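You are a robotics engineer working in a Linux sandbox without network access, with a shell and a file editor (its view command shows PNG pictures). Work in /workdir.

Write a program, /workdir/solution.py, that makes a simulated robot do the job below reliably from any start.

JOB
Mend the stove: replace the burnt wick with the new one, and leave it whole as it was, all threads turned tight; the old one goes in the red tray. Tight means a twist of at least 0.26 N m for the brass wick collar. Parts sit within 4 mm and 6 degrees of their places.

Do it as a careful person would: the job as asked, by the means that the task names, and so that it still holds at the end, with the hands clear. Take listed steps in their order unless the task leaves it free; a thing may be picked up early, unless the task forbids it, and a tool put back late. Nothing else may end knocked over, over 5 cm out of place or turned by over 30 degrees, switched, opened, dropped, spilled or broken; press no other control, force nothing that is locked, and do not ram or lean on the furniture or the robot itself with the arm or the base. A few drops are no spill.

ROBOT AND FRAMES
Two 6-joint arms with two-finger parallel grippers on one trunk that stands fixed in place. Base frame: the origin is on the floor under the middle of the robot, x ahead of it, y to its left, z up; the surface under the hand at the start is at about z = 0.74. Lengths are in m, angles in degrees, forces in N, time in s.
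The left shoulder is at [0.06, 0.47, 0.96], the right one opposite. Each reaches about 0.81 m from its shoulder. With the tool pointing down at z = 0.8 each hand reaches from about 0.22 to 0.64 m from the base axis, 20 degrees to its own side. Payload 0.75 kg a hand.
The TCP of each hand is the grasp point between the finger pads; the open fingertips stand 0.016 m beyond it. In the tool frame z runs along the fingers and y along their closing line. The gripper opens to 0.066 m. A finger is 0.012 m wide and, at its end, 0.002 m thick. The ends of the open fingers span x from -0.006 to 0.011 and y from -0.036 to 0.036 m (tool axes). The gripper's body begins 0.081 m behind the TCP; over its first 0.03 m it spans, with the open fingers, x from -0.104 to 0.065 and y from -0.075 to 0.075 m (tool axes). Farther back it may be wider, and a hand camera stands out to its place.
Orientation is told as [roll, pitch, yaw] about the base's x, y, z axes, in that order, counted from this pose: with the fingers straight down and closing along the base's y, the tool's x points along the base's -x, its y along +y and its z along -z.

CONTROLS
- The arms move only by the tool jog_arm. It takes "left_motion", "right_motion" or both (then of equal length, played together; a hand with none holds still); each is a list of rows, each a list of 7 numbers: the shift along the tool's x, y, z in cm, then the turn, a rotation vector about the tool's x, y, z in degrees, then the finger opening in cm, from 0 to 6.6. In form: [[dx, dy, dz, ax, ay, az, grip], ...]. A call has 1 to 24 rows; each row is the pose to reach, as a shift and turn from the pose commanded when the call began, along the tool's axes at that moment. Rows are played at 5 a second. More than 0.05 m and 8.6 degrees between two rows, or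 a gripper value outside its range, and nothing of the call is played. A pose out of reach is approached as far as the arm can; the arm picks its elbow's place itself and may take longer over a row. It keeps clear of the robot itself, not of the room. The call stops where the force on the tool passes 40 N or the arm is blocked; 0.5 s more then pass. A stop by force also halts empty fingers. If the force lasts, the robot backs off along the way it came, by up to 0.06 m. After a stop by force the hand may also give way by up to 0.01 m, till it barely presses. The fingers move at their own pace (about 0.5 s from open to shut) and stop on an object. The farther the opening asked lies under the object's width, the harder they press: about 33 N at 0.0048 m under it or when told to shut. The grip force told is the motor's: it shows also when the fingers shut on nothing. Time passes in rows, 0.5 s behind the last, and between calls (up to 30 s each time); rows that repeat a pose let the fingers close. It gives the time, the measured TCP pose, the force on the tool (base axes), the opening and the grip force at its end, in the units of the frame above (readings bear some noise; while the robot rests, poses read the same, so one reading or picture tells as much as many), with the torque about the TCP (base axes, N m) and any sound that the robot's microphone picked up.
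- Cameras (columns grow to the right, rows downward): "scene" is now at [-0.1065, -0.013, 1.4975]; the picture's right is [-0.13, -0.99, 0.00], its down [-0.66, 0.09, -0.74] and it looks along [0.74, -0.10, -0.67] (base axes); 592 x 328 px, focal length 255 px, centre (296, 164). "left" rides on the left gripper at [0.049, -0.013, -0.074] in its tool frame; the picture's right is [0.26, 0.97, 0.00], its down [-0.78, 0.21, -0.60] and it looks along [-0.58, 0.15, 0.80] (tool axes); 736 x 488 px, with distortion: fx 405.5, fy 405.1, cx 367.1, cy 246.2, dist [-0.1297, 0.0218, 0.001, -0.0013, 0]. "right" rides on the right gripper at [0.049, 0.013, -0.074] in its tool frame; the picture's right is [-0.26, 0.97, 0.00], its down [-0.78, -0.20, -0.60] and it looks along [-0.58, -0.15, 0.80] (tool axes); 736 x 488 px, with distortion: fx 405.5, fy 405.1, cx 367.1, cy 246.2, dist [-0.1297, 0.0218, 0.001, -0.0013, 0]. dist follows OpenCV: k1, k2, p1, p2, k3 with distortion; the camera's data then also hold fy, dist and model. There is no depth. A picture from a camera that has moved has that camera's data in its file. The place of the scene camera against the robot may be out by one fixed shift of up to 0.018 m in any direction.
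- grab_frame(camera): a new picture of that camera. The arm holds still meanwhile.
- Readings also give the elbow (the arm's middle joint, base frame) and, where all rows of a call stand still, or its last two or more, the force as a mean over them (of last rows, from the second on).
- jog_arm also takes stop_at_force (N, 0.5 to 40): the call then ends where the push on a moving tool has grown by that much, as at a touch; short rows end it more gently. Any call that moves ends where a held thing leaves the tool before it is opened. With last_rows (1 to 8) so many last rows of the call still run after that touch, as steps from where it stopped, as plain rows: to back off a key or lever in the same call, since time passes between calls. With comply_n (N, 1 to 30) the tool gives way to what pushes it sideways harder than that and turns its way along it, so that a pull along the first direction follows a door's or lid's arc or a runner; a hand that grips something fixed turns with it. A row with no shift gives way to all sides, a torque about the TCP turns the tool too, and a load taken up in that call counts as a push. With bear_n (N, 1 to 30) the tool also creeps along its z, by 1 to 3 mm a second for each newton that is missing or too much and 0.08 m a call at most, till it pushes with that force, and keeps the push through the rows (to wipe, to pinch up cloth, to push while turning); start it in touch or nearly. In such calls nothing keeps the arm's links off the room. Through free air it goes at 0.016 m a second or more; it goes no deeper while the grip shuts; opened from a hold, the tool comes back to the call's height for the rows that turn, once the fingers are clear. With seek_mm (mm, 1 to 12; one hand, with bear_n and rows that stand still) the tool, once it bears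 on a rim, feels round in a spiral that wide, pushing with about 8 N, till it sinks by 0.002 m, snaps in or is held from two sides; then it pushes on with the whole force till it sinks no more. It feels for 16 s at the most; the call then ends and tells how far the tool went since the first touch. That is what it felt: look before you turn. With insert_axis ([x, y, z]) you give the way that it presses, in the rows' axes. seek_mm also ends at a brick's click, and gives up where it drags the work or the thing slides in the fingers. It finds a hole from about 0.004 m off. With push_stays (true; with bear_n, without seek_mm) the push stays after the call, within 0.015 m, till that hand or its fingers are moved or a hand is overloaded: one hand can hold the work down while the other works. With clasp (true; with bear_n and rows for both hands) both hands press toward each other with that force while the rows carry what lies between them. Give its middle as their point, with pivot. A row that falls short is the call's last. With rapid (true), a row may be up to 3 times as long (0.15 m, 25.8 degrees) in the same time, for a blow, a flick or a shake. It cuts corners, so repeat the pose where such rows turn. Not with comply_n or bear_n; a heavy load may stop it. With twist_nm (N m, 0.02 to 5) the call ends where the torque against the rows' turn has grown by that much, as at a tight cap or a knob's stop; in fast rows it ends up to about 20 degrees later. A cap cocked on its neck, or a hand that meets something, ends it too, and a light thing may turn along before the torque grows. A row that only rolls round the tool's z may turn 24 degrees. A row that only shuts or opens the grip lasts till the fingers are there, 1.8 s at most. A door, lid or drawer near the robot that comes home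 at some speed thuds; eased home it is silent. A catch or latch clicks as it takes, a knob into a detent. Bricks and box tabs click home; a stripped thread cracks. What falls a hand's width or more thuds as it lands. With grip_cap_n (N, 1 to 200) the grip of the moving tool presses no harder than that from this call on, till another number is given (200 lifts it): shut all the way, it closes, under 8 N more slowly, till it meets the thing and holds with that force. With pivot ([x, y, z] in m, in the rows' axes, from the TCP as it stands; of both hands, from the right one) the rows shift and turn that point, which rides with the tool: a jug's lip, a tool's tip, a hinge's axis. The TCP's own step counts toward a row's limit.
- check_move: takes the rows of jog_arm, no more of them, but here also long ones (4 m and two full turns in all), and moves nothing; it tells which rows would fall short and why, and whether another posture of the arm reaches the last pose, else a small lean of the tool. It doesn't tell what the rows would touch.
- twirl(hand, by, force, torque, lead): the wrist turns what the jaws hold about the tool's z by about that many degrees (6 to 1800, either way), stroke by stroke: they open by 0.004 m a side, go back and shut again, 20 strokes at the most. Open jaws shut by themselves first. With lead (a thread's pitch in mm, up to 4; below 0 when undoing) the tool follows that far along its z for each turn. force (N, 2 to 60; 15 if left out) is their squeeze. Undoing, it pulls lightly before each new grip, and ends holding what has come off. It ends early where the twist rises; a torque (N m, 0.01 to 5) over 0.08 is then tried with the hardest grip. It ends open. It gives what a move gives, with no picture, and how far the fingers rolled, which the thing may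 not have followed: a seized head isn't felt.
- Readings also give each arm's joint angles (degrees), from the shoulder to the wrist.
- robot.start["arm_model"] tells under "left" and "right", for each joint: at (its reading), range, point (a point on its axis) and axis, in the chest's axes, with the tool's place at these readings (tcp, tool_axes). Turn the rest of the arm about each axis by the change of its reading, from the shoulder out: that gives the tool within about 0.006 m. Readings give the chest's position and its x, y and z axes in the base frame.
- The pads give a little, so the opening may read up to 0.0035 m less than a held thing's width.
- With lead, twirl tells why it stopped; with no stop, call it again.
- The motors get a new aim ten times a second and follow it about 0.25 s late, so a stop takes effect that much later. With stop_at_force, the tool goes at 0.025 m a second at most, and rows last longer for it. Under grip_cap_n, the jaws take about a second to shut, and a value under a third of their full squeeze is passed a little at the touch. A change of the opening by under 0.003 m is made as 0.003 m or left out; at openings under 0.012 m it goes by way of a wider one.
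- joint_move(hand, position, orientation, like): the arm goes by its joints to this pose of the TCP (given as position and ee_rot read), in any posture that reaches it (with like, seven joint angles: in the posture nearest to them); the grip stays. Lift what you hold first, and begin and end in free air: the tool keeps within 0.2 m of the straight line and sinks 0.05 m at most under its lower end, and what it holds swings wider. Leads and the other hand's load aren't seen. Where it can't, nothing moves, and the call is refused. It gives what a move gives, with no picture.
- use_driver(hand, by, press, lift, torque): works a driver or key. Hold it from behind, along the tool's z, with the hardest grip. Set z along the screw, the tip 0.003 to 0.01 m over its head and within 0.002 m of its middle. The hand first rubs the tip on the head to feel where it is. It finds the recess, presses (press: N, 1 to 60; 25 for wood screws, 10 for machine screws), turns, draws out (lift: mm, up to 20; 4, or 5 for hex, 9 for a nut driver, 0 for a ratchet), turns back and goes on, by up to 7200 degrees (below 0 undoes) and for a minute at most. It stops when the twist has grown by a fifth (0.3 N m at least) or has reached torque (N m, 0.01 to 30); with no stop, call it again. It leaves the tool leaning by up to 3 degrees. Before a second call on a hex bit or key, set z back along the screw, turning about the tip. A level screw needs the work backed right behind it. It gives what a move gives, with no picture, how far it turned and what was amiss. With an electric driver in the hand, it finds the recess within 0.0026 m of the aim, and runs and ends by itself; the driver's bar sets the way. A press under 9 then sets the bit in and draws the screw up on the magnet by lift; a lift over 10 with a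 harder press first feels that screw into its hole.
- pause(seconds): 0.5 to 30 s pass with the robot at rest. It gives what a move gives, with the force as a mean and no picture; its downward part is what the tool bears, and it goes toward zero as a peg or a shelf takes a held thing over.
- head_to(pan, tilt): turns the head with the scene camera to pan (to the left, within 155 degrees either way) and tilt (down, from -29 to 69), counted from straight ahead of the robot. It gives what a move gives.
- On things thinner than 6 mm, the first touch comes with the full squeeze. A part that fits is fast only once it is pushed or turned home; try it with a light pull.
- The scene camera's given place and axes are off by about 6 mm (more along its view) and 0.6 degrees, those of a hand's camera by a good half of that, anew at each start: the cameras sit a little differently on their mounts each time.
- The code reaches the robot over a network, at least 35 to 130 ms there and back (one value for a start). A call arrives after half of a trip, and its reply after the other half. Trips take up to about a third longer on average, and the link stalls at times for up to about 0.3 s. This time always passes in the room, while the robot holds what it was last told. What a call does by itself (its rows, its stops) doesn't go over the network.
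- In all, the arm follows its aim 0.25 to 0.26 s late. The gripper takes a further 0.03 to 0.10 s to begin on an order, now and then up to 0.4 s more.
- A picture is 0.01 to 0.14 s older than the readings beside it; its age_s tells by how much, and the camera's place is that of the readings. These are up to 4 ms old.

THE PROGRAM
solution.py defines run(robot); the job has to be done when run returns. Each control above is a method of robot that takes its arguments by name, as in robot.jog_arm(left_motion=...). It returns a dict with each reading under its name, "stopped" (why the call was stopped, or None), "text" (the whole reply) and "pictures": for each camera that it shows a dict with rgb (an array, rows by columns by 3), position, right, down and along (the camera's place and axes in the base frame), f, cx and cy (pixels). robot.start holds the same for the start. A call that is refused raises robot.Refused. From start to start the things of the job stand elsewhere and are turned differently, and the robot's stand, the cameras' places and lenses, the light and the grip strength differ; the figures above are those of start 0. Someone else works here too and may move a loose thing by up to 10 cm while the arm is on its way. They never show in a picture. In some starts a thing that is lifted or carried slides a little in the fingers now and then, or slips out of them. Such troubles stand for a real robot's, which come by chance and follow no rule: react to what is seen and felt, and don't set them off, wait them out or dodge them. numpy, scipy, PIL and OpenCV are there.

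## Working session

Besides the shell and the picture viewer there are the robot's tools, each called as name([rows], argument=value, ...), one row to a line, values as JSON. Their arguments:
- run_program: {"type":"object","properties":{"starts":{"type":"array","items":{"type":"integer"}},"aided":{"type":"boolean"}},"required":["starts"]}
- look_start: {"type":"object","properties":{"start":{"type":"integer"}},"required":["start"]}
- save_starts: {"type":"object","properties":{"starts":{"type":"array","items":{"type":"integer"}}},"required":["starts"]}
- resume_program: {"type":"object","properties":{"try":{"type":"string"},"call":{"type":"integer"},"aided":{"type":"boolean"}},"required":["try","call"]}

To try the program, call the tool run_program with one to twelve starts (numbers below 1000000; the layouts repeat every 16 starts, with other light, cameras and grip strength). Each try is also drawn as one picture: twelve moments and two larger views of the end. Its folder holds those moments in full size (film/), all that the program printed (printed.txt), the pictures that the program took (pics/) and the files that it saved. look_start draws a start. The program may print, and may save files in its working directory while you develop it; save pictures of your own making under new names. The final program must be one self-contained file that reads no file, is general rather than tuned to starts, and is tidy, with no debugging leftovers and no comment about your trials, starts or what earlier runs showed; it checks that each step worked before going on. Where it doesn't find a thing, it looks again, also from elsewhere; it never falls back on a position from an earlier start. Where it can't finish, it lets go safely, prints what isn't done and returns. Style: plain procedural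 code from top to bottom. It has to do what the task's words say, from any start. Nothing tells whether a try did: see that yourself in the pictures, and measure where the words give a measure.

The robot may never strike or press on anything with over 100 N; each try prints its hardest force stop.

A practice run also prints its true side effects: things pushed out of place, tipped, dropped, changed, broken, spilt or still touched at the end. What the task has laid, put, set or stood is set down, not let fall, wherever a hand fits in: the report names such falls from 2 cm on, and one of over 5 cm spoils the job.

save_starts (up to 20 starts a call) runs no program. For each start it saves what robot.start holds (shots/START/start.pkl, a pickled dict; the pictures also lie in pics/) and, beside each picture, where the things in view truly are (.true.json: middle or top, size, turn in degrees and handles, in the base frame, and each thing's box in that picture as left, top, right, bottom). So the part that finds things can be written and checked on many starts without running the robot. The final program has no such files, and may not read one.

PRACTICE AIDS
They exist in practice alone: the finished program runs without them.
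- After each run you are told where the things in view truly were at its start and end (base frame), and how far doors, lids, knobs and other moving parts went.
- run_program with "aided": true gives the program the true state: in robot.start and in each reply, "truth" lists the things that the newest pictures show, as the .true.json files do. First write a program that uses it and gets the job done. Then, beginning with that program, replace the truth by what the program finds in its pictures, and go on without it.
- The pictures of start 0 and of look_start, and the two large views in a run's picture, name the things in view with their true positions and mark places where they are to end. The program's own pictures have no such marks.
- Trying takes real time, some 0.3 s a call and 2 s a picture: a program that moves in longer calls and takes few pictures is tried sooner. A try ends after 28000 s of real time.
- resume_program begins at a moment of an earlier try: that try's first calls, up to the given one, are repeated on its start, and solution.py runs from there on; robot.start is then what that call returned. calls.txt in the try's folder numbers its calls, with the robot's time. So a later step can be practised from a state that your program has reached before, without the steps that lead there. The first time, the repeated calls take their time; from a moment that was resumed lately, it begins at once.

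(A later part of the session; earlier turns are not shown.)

```bash
cd /workdir && grep -n "^def \|^[A-Z_, ]* = " solution.py | head -300
```

```text
38:def pose(position=(0, 0, 0), turn=(0, 0, 0)):
47:def apply(frame, points):
51:def turn_of(frame):
55:def unit(vectors):
59:def raised(frame, height):
63:def backed(frame, distance):
67:def spun(frame, degrees):
71:def tilt_of(frame):
75:def bearing(vector):
79:def toward(degrees):
83:def turn_about(axis, start, end):
88:def turn_between(frame, other):
93:def square(count):
99:def gap_between(frame, goal):
106:COLOURS = dict(table=(135, 135, 135), green=(78, 145, 112), cream=(200, 190, 160), black=(26, 26, 28),
112:def turned(*profile, at=np.eye(4)):
121:def hull(corners, colour, at=np.eye(4)):
132:def box(xs, ys, zs, colour, at=np.eye(4)):
136:def panel(radius, outline, colour):
142:def moved(frame, solids):
146:def hit_turned(solid, eye, rays):
171:def hit_hull(solid, eye, rays):
182:def cast(solids, rays, up):
199:def edge_points(solid, spacing):
229:OPPONENT = np.array([[1 / 3, 1 / 3, 1 / 3], [-1.2, 1.2, 0], [0.6, 0.6, -1.2]])
232:def prepare(picture):
244:def project(view, points):
255:def in_picture(view, pixels, margin=3):
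260:def visible_edges(view, solids, others, up, gap=7):
278:def response(view, scale, pixels, normals, steps):
287:def freedoms(frame, shifts, turns):
296:def displacement(free, amounts, pivot):
303:def image_motion(view, points, free):
309:def refine(view, solids, others, up, free, pivot, amounts, reaches):
338:def evidence(matches):
343:def fit(view, solids, others, up, free, pivot, tries=3):
373:TANK = [turned((80, 9, 'green'), (86, 12, 'cream'), (86, 16, 'green'), (85, 17, 'green'), (85, 45, 'green'),
379:TUBE = [turned((25.4, 63, 'brass'), (25.4, 73.3, 'brass'), (24, 75, 'brass'), (15.3, 75, 'brass'),
382:OLD_WICK = [turned((23.6, 75, 'steel'), (23.6, 80.3, 'steel'), (19.8, 80.3, 'brown'), (19.8, 111.3, 'black'),
384:NEW_WICK = [turned((23.6, 75, 'iron'), (23.6, 80.3, 'steel'), (19.9, 80.3, 'white'), (19.9, 121, 'white'),
386:COLLAR = [turned((29, 64, 'brass'), (29, 85, 'brass'), (24.2, 85.8, 'brass'), (24.2, 115, 'brass'),
388:SPREADER = [turned((0, 100.3, 'iron'), (7.4, 100.3, 'iron'), (7.4, 118, 'iron'), (13.4, 118, 'black'),
390:CONE = [turned((40, 63, 'steel'), (29, 120, 'steel'), (29.1, 145.3, 'steel'), (17.8, 145.3, 'pit'),
392:CHIMNEY = [turned((69.1, 56, 'green'), (69.1, 61.2, 'cream'), (69.1, 141.6, 'green'), (69.1, 146.2, 'cream'),
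399:PLATE = [turned((38.4, 152, 'green'), (82, 152, 'green'), (82, 172, 'green'), (76.1, 172, 'unknown'),
401:REST = [turned((75.6, 159, 'black'), (75.6, 166.4, 'slate'), (64.4, 166.4, 'black'), (64.4, 159))] + [
403:TRAY = [hull([(sx * (half - cut), sy * (half - 6 + cut), z) for half, z in ((51, 0), (55, 30)) for cut in (0, 6)
407:STAND_FRONT, STAND_TOP = 0.173, 0.885
408:STAND = [box((-150, 1000 * STAND_FRONT), (-580, 580), (600, 1000 * STAND_TOP), 'unknown')]
409:STAND_EDGE = np.linspace((STAND_FRONT, -0.58, STAND_TOP), (STAND_FRONT, 0.58, STAND_TOP), 100)
412:def new_thing(name, solids, foot, top, radius, period=0, floor=0):
421:def new_hold(height, width, opening, out=0, wall=False, leans=(10, 20, 30, 38, 45, 52), tilt=0, margin=0, slack=0.08):
431:def crosswise(height, width, opening):
436:def by_ends(middle, length):
441:def new_part(thing, guide, entry, top, foot, lying=(), squeeze=200):
447:def describe_things():
477:def root(thing):
482:def pile(thing):
487:def pile_solids(thing):
491:def shift_pile(thing, frame):
498:def middle_of(thing):
502:def top_of(thing):
507:def extent(thing, frame):
514:def holder(thing):
518:def obstacles(without=None):
528:def overlap(part, frame, around, margin=0.006):
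534:def lose(thing, fallen):
541:STRAIGHT_ELBOW = 13.0
542:ARM_LENGTH = 0.606      # from the shoulder to the wrist
545:def arm_links(start, hand):
556:def forward(links, angles):
567:def inverse(links, goal, angles):
585:DOWN = np.diag([-1.0, 1.0, -1.0])                           # the tool's axes with the fingers straight down
586:FRICTION = np.array([0.30, 0.65, 0.35, 0.12, 0.15, 0.15])   # degrees by which a moving joint trails its command
587:SAG = np.array([0, 2.1, 1.7, 1.5, 1.5, 0])                  # degrees that a joint gives per metre of lever
588:SAG_FORCE = 10.0                                            # the load (N) at the tool that would give as much
589:OPEN = 6.6
590:CLEARANCE = 0.02
593:def read_pose(reply, hand):
598:def camera_pose(picture):
603:def new_arm(start, hand):
614:def take_reading(arm, reply):
628:def call(control, **arguments):
639:def sag(arm, angles):
646:def rebase(arm):
653:def tool_at(arm, angles):
657:def tool(arm):
662:def shoulder(arm):
666:def heading_to(arm, place):
670:def hand_pose(position, yaw=0.0, lean=0.0, spin=0.0):
675:def angles_for(arm, goal, near, spare=0):
687:def posture(arm, goal):
702:def reachable(arm, goal, spare=0.002):
708:def row_count(frame, goal, step):
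714:def play(arm, commands, **options):
738:def check_hold(arm):
753:def follow(arm, path, **options):
763:def settle(arm, within, gains=(0.8, 0.5, 0.35, 0.25, 0.25, 0.25)):
774:def move(arm, *goals, step=0.01, **options):
789:def press(arm, force):
795:def roll(arm, degrees, step=22.0, **options):
811:def set_fingers(arm, opening, force=200):
816:def hand_balls(frame, opening):
827:def shortfall(arm, angles, opening, around, margin):
838:def rise_needed(arm, angles, around):
847:def travel(arm, goal):
873:def go_to_rest(arm):
881:def other_arm(arm):
885:def nearest_arm(thing):
891:SEEN = 0.35     # the share of a model's edges that must match for the thing to count as seen
892:SURE = 0.47     # the same where it was not expected just so
893:FAINT = 0.27    # and where it is all but certain to be there
896:def finger_cover(gap):
905:def both_fingers(corners, colour, gap):
909:def look(arm):
916:def look_from_head(pan, tilt):
925:def viewing_pose(arm, target, distance, lean=0, turn=0, spin=0):
938:def look_at(arm, target, distance, **way):
948:def seen_from(view, frame, solids, others):
954:def locate(view, solids, frame, free, others=(), tries=3):
964:def surroundings(without):
970:def in_sight(view, solids, frame, others):
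974:def observe(view, thing, shifts, turns, frame=None, least=SEEN):
987:def flat_on_table(thing):
991:def observe_standing(view, thing, shift=0.006):
996:def still_standing(view, thing, shift):
1005:def is_missing(view, part):
1012:def observe_held(view, arm, room=0.0):
1031:def is_round(solid):
1035:def best_yaw(view, solids, frame, period, others):
1052:def calibrate_mount(arm):
1074:def solve_calibration(arm, sightings, stove, stove_fixed):
1101:def sight_stove(view, first):
1118:def calibrate(arm):
1151:HEAD_VIEWS = (0, 48), (25, 42), (-25, 42), (10, 58)
1152:WORK_AREA = np.array([0.45, 0.0])
1155:def tipped(thing, tilt, yaw):
1160:def resting_pose(thing, tilt, yaw):
1168:def spins(thing, frames):
1173:def attitudes(thing):
1183:def on_table(place):
1187:def slants(patch, blur):
1197:def fan(centre, step, count):
1205:def scan(view, model, frames, side, nearer=np.inf):
1235:def likeliest(guesses, count):
1239:def scattered(guesses, eye, model):
1253:def guess_on_table(view, thing, model, centre, span):
1271:def guess_leaning(view, part, model, centre, span):
1290:def is_other_wick(thing, frame):
1296:def ranked(fits):
1300:def search(view, thing, centre, span):
1326:def survey():
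1341:def triangulate(part, frame, first, second):
1351:def look_again(arm, part, first, frames):
1371:def note_found(thing, frame):
1383:def inspect(thing, place, span, distance):
1400:def find(thing):
1420:PAD = 0.003         # the middle of the finger pads along the tool's x
1421:STANDOFF = 0.042    # how far back along its fingers the hand comes in from
1422:THREAD = 0.006      # how high the collar sits before its thread takes
1423:SPARE = 0.005       # reach that a plan keeps in hand
1426:def free_spots(radius, arms, near, reach=(0.31, 0.55), without=None, kept=()):
1448:def choose_park(part):
1460:def place_on(part, base):
1466:def stray_turn(part):
1472:def is_seated(part):
1481:def centre_on_guide(part):
1488:def headroom(part, frame):
1493:def hover(arm, frame, grip, height, spare=0.002):
1503:def has_room(arm, part, hold, goal, spare):
1510:def workable(arm, part, frame, hold, grip, spare=SPARE):
1516:def grips(arm, part, frame, hold):
1529:def has_failed(part, goal):
1535:def picks(part, frame, hold):
1543:def placement(arm, part, base, grip, spare=SPARE):
1561:def plan_carry(part, frame, base, spare=SPARE):
1567:def stopovers(part, base):
1576:def plan_hand_over(giver, part, grip):
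1594:def plan_pick(part, frame, base):
1606:def plan_shift(part, options):
1618:def choose_pick(part, base):
1632:PRESS = 0.004       # how far the command goes on beyond a touch
1635:def confirm(view, part):
1647:def check_base(view, base):
1657:def measure_turn(arm, top):
1670:def take(arm, part, hold):
1680:def line_up(arm, goal):
1691:def come_in(arm, goal):
1703:def draw_clear(arm, part):
1715:def lift_off(arm):
1735:def grasp(arm, part, hold, grip):
1749:def wiggle(arm, centre, radius):
1755:def lower(arm, goal, entry):
1774:def let_go(arm):
1782:def back_out(arm):
1791:def set_down(arm, base, goal):
1821:def set_on_first(arm, stops):
1831:def put_aside(arm):
1840:def hand_over(giver):
1867:def carry_on(part, base):
1895:def in_place(part, base):
1907:def try_to_bring(part, base, steps):
1930:def bring(part, base=None):
1935:def fit_over(part, under):
1946:def off_axis(things, lean):
1963:def nudge(part, shift):
1976:def true_up(part):
1992:WRIST_END = 160     # degrees that the wrist turns either way in a stroke
1993:TIGHT = 0.26        # N m that the collar needs
1994:TWIST = 0.36        # N m that it is given
1997:def collar_height():
2002:def over_collar(yaw):
2007:def measure_collar(arm):
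2020:def grip_collar(arm, wrist):
2041:def collar_is_free(arm):
2055:def unscrew_collar(arm):
2072:def run_collar_down(arm):
2086:def tighten_collar(arm, friction):
2107:def screw_collar_on(arm):
2120:def get_ready():
2134:def put_together():
2152:def mend_stove(to_do):
2169:def stand_back(arm):
2187:def run(robot):
```

```bash
cd /workdir && sed -n 405,890p solution.py
```

```text
# The robot's own stand, in the base frame.
STAND_FRONT, STAND_TOP = 0.173, 0.885
STAND = [box((-150, 1000 * STAND_FRONT), (-580, 580), (600, 1000 * STAND_TOP), 'unknown')]
STAND_EDGE = np.linspace((STAND_FRONT, -0.58, STAND_TOP), (STAND_FRONT, 0.58, STAND_TOP), 100)


def new_thing(name, solids, foot, top, radius, period=0, floor=0):
    """A thing with its frame in the middle of its foot; it looks the same after `period` degrees (0: round)."""
    solids = moved(pose((0, 0, -foot / 1000)), solids)
    edges = [edge_points(solid, 0.004)[0] - (0, 0, 2) for solid in moved(pose((0, 0, 2)), solids)]
    return Record(name=name, solids=solids, points=np.vstack([np.zeros((1, 3))] + edges), seat=foot / 1000,
                  height=(top - foot) / 1000, radius=radius / 1000, period=period, floor=floor / 1000,
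                  frame=np.eye(4), known=False, fallen=False, on=None, guide=None)


def new_hold(height, width, opening, out=0, wall=False, leans=(10, 20, 30, 38, 45, 52), tilt=0, margin=0, slack=0.08):
    """A way to take a part: at `height` mm and `out` mm from its axis, where it is `width` mm thick, with some `slack`.

    The fingers open to `opening` cm; on a `wall` they close along the radius, or on the ends at a `tilt` of 90.
    The hand may lean about their closing line by one of `leans`, and keeps `margin` mm off other things.
    """
    return Record(height=height / 1000, width=width / 1000, opening=opening, out=out / 1000, wall=wall, tilt=tilt,
                  leans=(0, 20, -20, 35, -35, 50, -50) if wall else leans, margin=margin / 1000, slack=slack)


def crosswise(height, width, opening):
    """A last resort for shifting a round part that lies awkwardly: across it, from any side."""
    return new_hold(height, width, opening, leans=(90, 70, 110, 52, 128, 35, 145), margin=-4)


def by_ends(middle, length):
    """The same, by its two ends, where the fingertips may sink into its bore."""
    return new_hold(middle, length, length / 10 + 1.4, wall=True, tilt=90, margin=-4, slack=0.25)


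def new_part(thing, guide, entry, top, foot, lying=(), squeeze=200):
    """Adds its holds, and the guide that centres it from `entry` mm above its seat."""
    vars(thing).update(guide=guide, entry=entry / 1000, top=top, foot=foot, lying=lying, squeeze=squeeze, misses=[])
    return thing


def describe_things():
    w, steep = world, (0, 10, 20, 30, 38, 45, 52)
    w.tank = new_thing('tank', TANK, 0, 63, 110, period=360)
    w.tube = new_thing('wick tube', TUBE, 63, 118, 26)
    w.tray = new_thing('red tray', TRAY, 0, 30, 74, period=90, floor=4)
    w.old_wick, w.new_wick = (
        new_part(new_thing(name, solids, 75, 121, 24), w.tank, 43, new_hold(113, 38.6, 5.8),
                 new_hold(78, 43.5, 6.4, leans=steep + (70, 90)),
                 [crosswise(78, 43.5, 6.0), crosswise(110, 38.6, 5.4), by_ends(98, 45)], squeeze=20)
        for name, solids in (('burnt wick', OLD_WICK), ('new wick', NEW_WICK)))
    w.collar = new_part(new_thing('wick collar', COLLAR, 64, 115, 29), w.tank, 33,
                        new_hold(106, 46.3, 6.4, leans=steep), new_hold(70, 57, 6.6, leans=steep + (70, 90)),
                        [crosswise(74, 57, 6.6), crosswise(102, 46.3, 6.0), by_ends(89.5, 50)])
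    w.spreader = new_part(new_thing('flame spreader', SPREADER, 100.3, 140, 23), w.tank, 18,
                          new_hold(139, 43.7, 6.2), new_hold(101, 13.6, 4.0, leans=steep), [crosswise(135, 43.7, 5.8)])
    w.cone = new_part(new_thing('burner cone', CONE, 63, 145.3, 40), w.tank, 20,
                      new_hold(140, 56.6, 6.6, leans=(15, 25, 35, 45, 52)),
                      new_hold(58, 8.5, 3.2, out=35.5, wall=True), [crosswise(136, 56.6, 6.6)], squeeze=20)
    w.chimney = new_part(new_thing('chimney', CHIMNEY, 56, 163, 102, period=360), w.tank, 7,
                         new_hold(169, 3.7, 3.0, out=35, wall=True), new_hold(64, 3.1, 3.0, out=67.5, wall=True))
    w.plate = new_part(new_thing('top plate', PLATE, 152, 172, 82), w.chimney, 11,
                       new_hold(177, 5.1, 3.0, out=79, wall=True), new_hold(152.5, 43, 6.2, out=60.2, wall=True))
    w.rest = new_part(new_thing('pan rest', REST, 159, 187, 75, period=90), w.plate, 13,
                      *(new_hold(height, 7.7, 3.0, out=32, leans=steep) for height in (184, 167)))
    w.covers = [w.spreader, w.cone, w.chimney, w.plate, w.rest]
    w.things = [w.tank, w.tube, w.tray, w.old_wick, w.new_wick, w.collar] + w.covers
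    for part in [w.tube, w.old_wick, w.collar] + w.covers:
        part.on, part.frame, part.known = part.guide or w.tank, pose((0, 0, part.seat)), True


def root(thing):
    """The thing at the bottom of the pile that a thing belongs to."""
    return thing if thing.on is None else root(thing.on)


def pile(thing):
    """A thing and all that rests on it."""
    return [thing] + [rider for other in world.things if other.on is thing for rider in pile(other)]


def pile_solids(thing):
    return [solid for other in pile(thing) for solid in moved(inv(thing.frame) @ other.frame, other.solids)]


def shift_pile(thing, frame):
    """Notes a new pose for a thing, taking along what rests on it."""
    motion = frame @ inv(thing.frame)
    for other in pile(thing):
        other.frame = motion @ other.frame


def middle_of(thing):
    return apply(thing.frame, (0, 0, thing.height / 2))


def top_of(thing):
    """The height of the pile on an upright thing."""
    return max(other.frame[2, 3] + other.height for other in pile(thing))


def extent(thing, frame):
    """The upright cylinder round a thing in this pose: x, y, radius and bottom."""
    x, y, z = apply(frame, (0, 0, thing.height / 2))
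    along, across = abs(frame[2, 2]), norm(frame[:2, 2])
    return x, y, np.hypot(thing.radius, across * thing.height / 2), z - along * thing.height / 2 - across * thing.radius


def holder(thing):
    return next((arm for arm in world.arms.values() if arm.held is thing), None)


def obstacles(without=None):
    """Points on the edges of the things that are in no hand; a lost thing is spread over where it may be."""
    clouds = [STAND_EDGE]
    for thing in world.things:
        if thing is not without and not holder(thing):
            points = apply(thing.frame, thing.points)
            clouds.append(points if root(thing).known else (points[::7, None, None] + 0.045 * square(2)).reshape(-1, 3))
    return np.vstack(clouds)


def overlap(part, frame, around, margin=0.006):
    """How far a part at frame must rise to be above the table and the points that lie within margin of it."""
    x, y, radius, bottom = extent(part, frame)
    return around[norm(around[:, :2] - (x, y), axis=1) < radius + margin, 2].max(initial=world.table) - bottom


def lose(thing, fallen):
    """Notes that a thing is not where it was thought to be."""
    thing.known, thing.fallen, thing.on = False, fallen, None


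# ---------------------------------------------------------------- arm model

STRAIGHT_ELBOW = 13.0
ARM_LENGTH = 0.606      # from the shoulder to the wrist


def arm_links(start, hand):
    """The six joints' axes and the tool's pose at one set of joint angles, in the base frame."""
    model = start['arm_model'][hand]
    chest = pose(start['chest position'], Rotation.from_matrix(np.transpose(start['chest axes'])).as_matrix())
    real = [k for k, axis in enumerate(model['axis']) if norm(axis) > 0.5]
    tcp = pose(model['tcp'], Rotation.from_matrix(np.transpose(model['tool_axes'])).as_matrix())
    return dict(real=real, at=np.array(model['at'])[real], range=np.array(model['range'])[real],
                points=apply(chest, np.array(model['point'])[real]),
                axes=unit(np.array(model['axis'])[real]) @ chest[:3, :3].T, tool=chest @ tcp)


def forward(links, angles):
    """The tool's pose at these joint angles, with each joint's point and axis there."""
    turns = Rotation.from_rotvec(links['axes'] * (angles - links['at'])[:, None], degrees=True).as_matrix()
    frame, points, axes = np.eye(4), [], []
    for point, axis, turn in zip(links['points'], links['axes'], turns):
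        points.append(apply(frame, point))
        axes.append(frame[:3, :3] @ axis)
        frame = frame @ pose(point - turn @ point, turn)
    return frame @ links['tool'], np.array(points), np.array(axes)


def inverse(links, goal, angles):
    """Joint angles near the given ones that put the tool at goal; None if there are none."""
    angles = np.array(angles, float)
    for _ in range(30):
        frame, points, axes = forward(links, angles)
        shift, turn = gap_between(frame, goal)
        if norm(shift) < 2e-5 and norm(turn) < 0.01:
            return angles
        slopes = np.c_[np.cross(axes, frame[:3, 3] - points), 0.2 * axes].T
        step = np.degrees(np.linalg.solve(slopes.T @ slopes + 1e-6 * np.eye(6),
                                          slopes.T @ np.r_[shift, 0.2 * np.radians(turn)]))
        angles += step * min(1, 15 / np.abs(step).max())
        angles[2] = max(angles[2], STRAIGHT_ELBOW)
    return None


# ---------------------------------------------------------------- moving

DOWN = np.diag([-1.0, 1.0, -1.0])                           # the tool's axes with the fingers straight down
FRICTION = np.array([0.30, 0.65, 0.35, 0.12, 0.15, 0.15])   # degrees by which a moving joint trails its command
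SAG = np.array([0, 2.1, 1.7, 1.5, 1.5, 0])                  # degrees that a joint gives per metre of lever
SAG_FORCE = 10.0                                            # the load (N) at the tool that would give as much
OPEN = 6.6
CLEARANCE = 0.02


def read_pose(reply, hand):
    turn = Rotation.from_euler('xyz', reply[hand + '_ee_rot'], degrees=True).as_matrix()
    return pose(reply[hand + '_position'], turn @ DOWN)


def camera_pose(picture):
    axes = np.transpose([picture['right'], picture['down'], picture['along']])
    return pose(picture['position'], Rotation.from_matrix(axes).as_matrix())


def new_arm(start, hand):
    side = 1 if hand == 'left' else -1
    mount = inv(read_pose(start, hand)) @ camera_pose(start['pictures'][hand])
    mount[:3, 3] = 0.0486, -0.013 * side, -0.0743
    arm = Record(name=hand, side=side, links=arm_links(start, hand), mount=mount, offsets=np.zeros(6),
                 shift=np.zeros(3), calibrated=False, resting=False, opening=OPEN, held=None)
    take_reading(arm, start)
    rebase(arm)
    return arm


def take_reading(arm, reply):
    """Notes the joint angles (refined by the finer pose reading), the finger gap and the torque."""
    angles = np.array(reply[arm.name + '_joint angles'])[arm.links['real']]
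    frame, points, axes = forward(arm.links, angles)
    shift, turn = gap_between(frame, read_pose(reply, arm.name))
    slopes = np.c_[np.cross(axes, frame[:3, 3] - points), 0.5 * axes].T
    arm.angles = angles + np.degrees(np.linalg.solve(slopes.T @ slopes + 0.2 * np.eye(6),
                                                     slopes.T @ np.r_[shift, 0.5 * np.radians(turn)]))
    arm.gap = reply[arm.name + '_finger_gap']
    arm.torque = np.array(reply[arm.name + '_ft_torque'])
    if arm.held:
        arm.held.frame = tool(arm) @ inv(arm.grip)


def call(control, **arguments):
    """Uses a control of the robot and notes the readings of its reply."""
    try:
        reply = getattr(world.robot, control)(**arguments)
    except world.robot.Refused as refusal:
        raise Trouble(f'{control} was refused: {refusal}')
    for arm in world.arms.values():
        take_reading(arm, reply)
    return reply


def sag(arm, angles):
    """Degrees by which each joint's command has to lead it against gravity, less what it is to push down."""
    frame, points, axes = forward(arm.links, angles)
    levers = (np.cross(frame[:3, 3] - points, [0, 0, 1.0]) * axes).sum(1)
    return levers * SAG * (1 - arm.push / SAG_FORCE) + arm.trim


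def rebase(arm):
    """After a move that the robot ended by itself, takes the command to be where the arm rests."""
    arm.trim, arm.push = np.zeros(6), 0
    arm.command = arm.angles + sag(arm, arm.angles)
    arm.aim = arm.angles.copy()


def tool_at(arm, angles):
    return pose(arm.shift) @ forward(arm.links, angles + arm.offsets)[0]


def tool(arm):
    """Where the tool truly is, by the calibrated arm model."""
    return tool_at(arm, arm.angles)


def shoulder(arm):
    return arm.links['points'][1]


def heading_to(arm, place):
    return bearing(place - shoulder(arm))


def hand_pose(position, yaw=0.0, lean=0.0, spin=0.0):
    """Tool pose with the fingers leaning forward by `lean` toward the heading `yaw`, spun about themselves."""
    return pose(position, Rotation.from_euler('ZYZ', [yaw, -lean, spin], degrees=True).as_matrix() @ DOWN)


def angles_for(arm, goal, near, spare=0):
    """The joint readings near these that put the tool at goal with so many degrees to spare, or None."""
    angles = inverse(arm.links, pose(-arm.shift) @ goal, near + arm.offsets)
    if angles is None:
        return None
    angles = angles - arm.offsets
    low, high = arm.links['range'].T
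    low = np.maximum(low, (-180, -180, STRAIGHT_ELBOW + 2, -180, 3, -180))
    high = np.minimum(high, (180, 180, 180, 180, 123, 180))
    return angles if np.all((angles > low + 1 + spare) & (angles < high - 1 - spare)) else None


def posture(arm, goal):
    """Joint readings for goal with the elbow up and the wrist bent forward, or None."""
    wrist = apply(goal, (0, 0, -0.2)) - shoulder(arm)
    if norm(wrist) > ARM_LENGTH + 0.025:
        return None
    bend, drop = np.degrees(np.arccos([min(norm(wrist) / ARM_LENGTH, 0.99), wrist[2] / norm(wrist)]))
    seed = np.array([-arm.side * bearing(wrist), drop - bend - STRAIGHT_ELBOW, STRAIGHT_ELBOW + 2 * bend, 0, 90, 0])
    frame, _, axes = forward(arm.links, seed)
    seed[3] = turn_about(axes[3], frame[:3, 2], goal[:3, 2])
    seed[4] = np.degrees(np.arccos(np.clip(-arm.side * axes[3] @ goal[:3, 2], -1, 1)))
    frame, _, axes = forward(arm.links, seed)
    seed[5] = turn_about(axes[5], frame[:3, 0], goal[:3, 0])
    return angles_for(arm, goal, seed, spare=3)


def reachable(arm, goal, spare=0.002):
    """Whether the tool gets there with so many metres to spare."""
    beyond = pose(spare * toward(heading_to(arm, goal[:3, 3]))) @ goal
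    return posture(arm, beyond) is not None and posture(arm, goal) is not None


def row_count(frame, goal, step):
    """How many rows of `step` metres, or of a turn to match, lie between two poses."""
    shift, turn = gap_between(frame, goal)
    return max(norm(shift) / step, norm(turn) / min(8, 280 * step))


def play(arm, commands, **options):
    """Sends joint commands as rows of jog_arm; gives why the robot stopped them, if it did."""
    queue = [arm.command]
    for angles in commands:
        count = row_count(forward(arm.links, queue[-1])[0], forward(arm.links, angles)[0], 0.045)
        queue.extend(np.linspace(queue[-1], angles, int(count) + 2)[1:])
    arm.resting = False
    for first in range(1, len(queue), 24):
        chunk = queue[first:first + 24]
        origin = inv(forward(arm.links, arm.command)[0])
        steps = [origin @ forward(arm.links, angles)[0] for angles in chunk]
        rows = [np.r_[100 * step[:3, 3], turn_of(step), arm.opening].tolist() for step in steps]
        reply = call('jog_arm', **{arm.name + '_motion': rows}, **options)
        arm.command = chunk[-1]
        stopped = reply['stopped'] or any('out of reach' in key for key in reply)
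        if stopped:
            call('pause', seconds=1)
            rebase(arm)
        check_hold(arm)
        if stopped:
            return stopped
    return None


def check_hold(arm):
    """Notices a part that has left the fingers; one that is on its thread may have dragged the tank along."""
    part = arm.held
    if part and arm.gap < arm.hold.width / 2:
        arm.held = None
        if part.on:
            centre_on_guide(part)
            lose(root(part), fallen=False)
            move(arm, backed(tool(arm), STANDOFF))
        else:
            part.frame = raised(part.frame, min(0, overlap(part, part.frame, obstacles(part))))
            lose(part, fallen=True)
        raise Trouble(f'the {part.name} slipped out of the fingers')


def follow(arm, path, **options):
    """Plays a joint path, leading each joint by its friction, and leaves the command mid-way in the dead band."""
    ways = np.clip(np.diff(np.vstack([arm.angles, path[1:]]), axis=0) / 0.08, -1, 1)
    commands = [angles + sag(arm, angles) + FRICTION * way for angles, way in zip(path[1:], ways)]
    rest = path[-1] + sag(arm, path[-1])
    commands += [rest + FRICTION * np.where(ways[-1] < 0, -1, 1) * k for k in (1, 1, -0.9, -0.9, 0)]
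    arm.aim = path[-1]
    return play(arm, commands, **options)


def settle(arm, within, gains=(0.8, 0.5, 0.35, 0.25, 0.25, 0.25)):
    """Corrects the command, ever more gently, till the tool is within so many metres of its aim, or nearly so."""
    for count, gain in enumerate(gains):
        shift, turn = gap_between(tool(arm), tool_at(arm, arm.aim))
        if norm(shift * (1, 1, 0.6)) + 0.02 * np.radians(norm(turn)) < within + 0.0003 * max(count - 2, 0):
            return
        arm.trim = np.clip(arm.trim + gain * (arm.aim - arm.angles), -4, 4)
        if follow(arm, np.array([arm.aim, arm.aim])):
            return


def move(arm, *goals, step=0.01, **options):
    """Straight moves of the tool through the goals, `step` metres a row; gives why they were stopped."""
    path = [arm.aim]
    for goal in goals:
        here = tool_at(arm, path[-1])
        shift, turn = gap_between(here, goal)
        count = int(row_count(here, goal, step)) + 1
        for k in np.arange(1, count + 1) / count:
            axes = pose(turn=k * turn)[:3, :3] @ here[:3, :3]
            path.append(angles_for(arm, pose(here[:3, 3] + k * shift, axes), path[-1]))
            if path[-1] is None:
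                raise Trouble(f'the {arm.name} hand cannot reach {np.round(goal[:3, 3], 3)}')
    return follow(arm, np.array(path), **options)


def press(arm, force):
    """Pushes straight down with about so many newtons, till told otherwise."""
    arm.push = force
    play(arm, [arm.aim + sag(arm, arm.aim)] * 2)


def roll(arm, degrees, step=22.0, **options):
    """Turns the wrist alone, anticlockwise seen from behind the hand; gives why it was stopped."""
    count = int(abs(degrees) / step) + 1
    for first in range(0, count, 22):
        turns = degrees / count * np.arange(1, min(count - first, 22) + 1)
        rows = [[0, 0, 0, 0, 0, -turn, arm.opening] for turn in np.r_[turns, turns[-1], turns[-1]]]
        stopped = call('jog_arm', **{arm.name + '_motion': rows}, **options)['stopped']
        arm.command, arm.aim = (angles + [0, 0, 0, 0, 0, arm.side * turns[-1]] for angles in (arm.command, arm.aim))
        if stopped:
            rebase(arm)
        check_hold(arm)
        if stopped:
            return stopped
    return None


def set_fingers(arm, opening, force=200):
    arm.opening = opening
    play(arm, [arm.command] * 4, grip_cap_n=force)


def hand_balls(frame, opening):
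    """Balls (x, y, z, radius) that take in the fingers, the gripper's body and its camera."""
    half = opening / 200
    balls = np.array([ball for side in (1, -1) for ball in (
        (0.003, side * half, 0.009, 0.008), (0.003, side * (half + 0.008), -0.02, 0.015),
        (0.003, side * (half + 0.014), -0.055, 0.025), (0, side * 0.05, -0.11, 0.033),
        (0.049, side * 0.013, -0.074, 0.018), (0.044, side * 0.015, -0.09, 0.022),
        (-0.08, side * 0.025, -0.105, 0.026), (0, 0, -0.16, 0.045))])
    return np.c_[apply(frame, balls[:, :3]), balls[:, 3]]


def shortfall(arm, angles, opening, around, margin):
    """How far the arm at these angles must rise to clear the table and the points around it by margin."""
    frame, joints, _ = forward(arm.links, angles + arm.offsets)
    forearm = np.c_[np.linspace(joints[2], joints[4], 5) + arm.shift, [0.04] * 5]
    balls = np.vstack([hand_balls(pose(arm.shift) @ frame, opening), forearm])
    radii = balls[:, 3] + margin
    inside = radii[:, None] ** 2 - cdist(balls[:, :2], around[:, :2], 'sqeuclidean')
    over = np.where(inside > 0, around[:, 2] + np.sqrt(np.abs(inside)), 0).max(1)
    return (np.maximum(over, world.table + radii) - balls[:, 2]).max()


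def rise_needed(arm, angles, around):
    """How far the arm at these angles, with what it holds, must rise to pass everything safely."""
    margin = CLEARANCE - 0.002 + 0.012 * world.knocks
    rise = shortfall(arm, angles, max(arm.opening, 100 * arm.gap), around, margin)
    if arm.held:
        rise = max(rise, overlap(arm.held, tool_at(arm, angles) @ inv(arm.grip), around, margin) + margin)
    return rise


def travel(arm, goal):
    """Swings the arm to goal, clear of all known things; a load is kept as low as they allow."""
    end = None if goal is None else posture(arm, goal)
    if end is None:
        raise Trouble(f'the {arm.name} hand cannot reach its next pose')
    path, around, load = np.linspace(arm.aim, end, 30), obstacles(), arm.held
    for sweep in range(3):
        places = np.array([tool_at(arm, angles)[:3, 3] for angles in path])
        rise = np.array([rise_needed(arm, angles, around) for angles in path])
        sinks = np.r_[False, [bool(load) and sweep == 0] * (len(path) - 2), False]
        needed = places[:, 2] + np.where(sinks, rise + 0.005, np.maximum(rise, 0))
        wanted = (needed - norm(places[:, None, :2] - places[:, :2], axis=2)).max(1)
        wanted = wanted if load else np.maximum(wanted, places[:, 2])
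        swing = np.degrees((wanted - places[:, 2]) / norm((places - shoulder(arm))[:, :2], axis=1))
        path = path + np.outer(swing, [0, -1, 0, 0, 1, 0])
        path[:, 4] = np.clip(path[:, 4], 10, max(118, arm.aim[4]))
    path = np.vstack([arm.aim, path, end])
    frames = [tool_at(arm, angles) for angles in path]
    way = np.cumsum([0] + [row_count(a, b, 0.025 if load else 0.036) + 1e-6 for a, b in zip(frames, frames[1:])])
    pace = np.minimum(1, 0.4 * (1 + np.minimum(np.arange(int(way[-1]) + 3), np.arange(int(way[-1]) + 3)[::-1])))
    marks = np.cumsum(np.r_[0, pace]) / pace.sum() * way[-1]
    if follow(arm, np.transpose([np.interp(marks, way, joint) for joint in path.T])):
        world.knocks += 1
        raise (Trouble if world.knocks < 4 else GiveUp)(f'the {arm.name} arm was stopped on its way')


def go_to_rest(arm):
    """Brings an empty hand to its own side, high up and out of the head camera's view of the table."""
    if not arm.resting:
        arm.opening = OPEN
        travel(arm, hand_pose(shoulder(arm) + (0.30, 0.03 * arm.side, 0.09), 0, 12))
        arm.resting = True


def other_arm(arm):
    return next(other for other in world.arms.values() if other is not arm)


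def nearest_arm(thing):
    return min(world.arms.values(), key=lambda arm: norm(middle_of(thing) - shoulder(arm)))


# ---------------------------------------------------------------- looking
```

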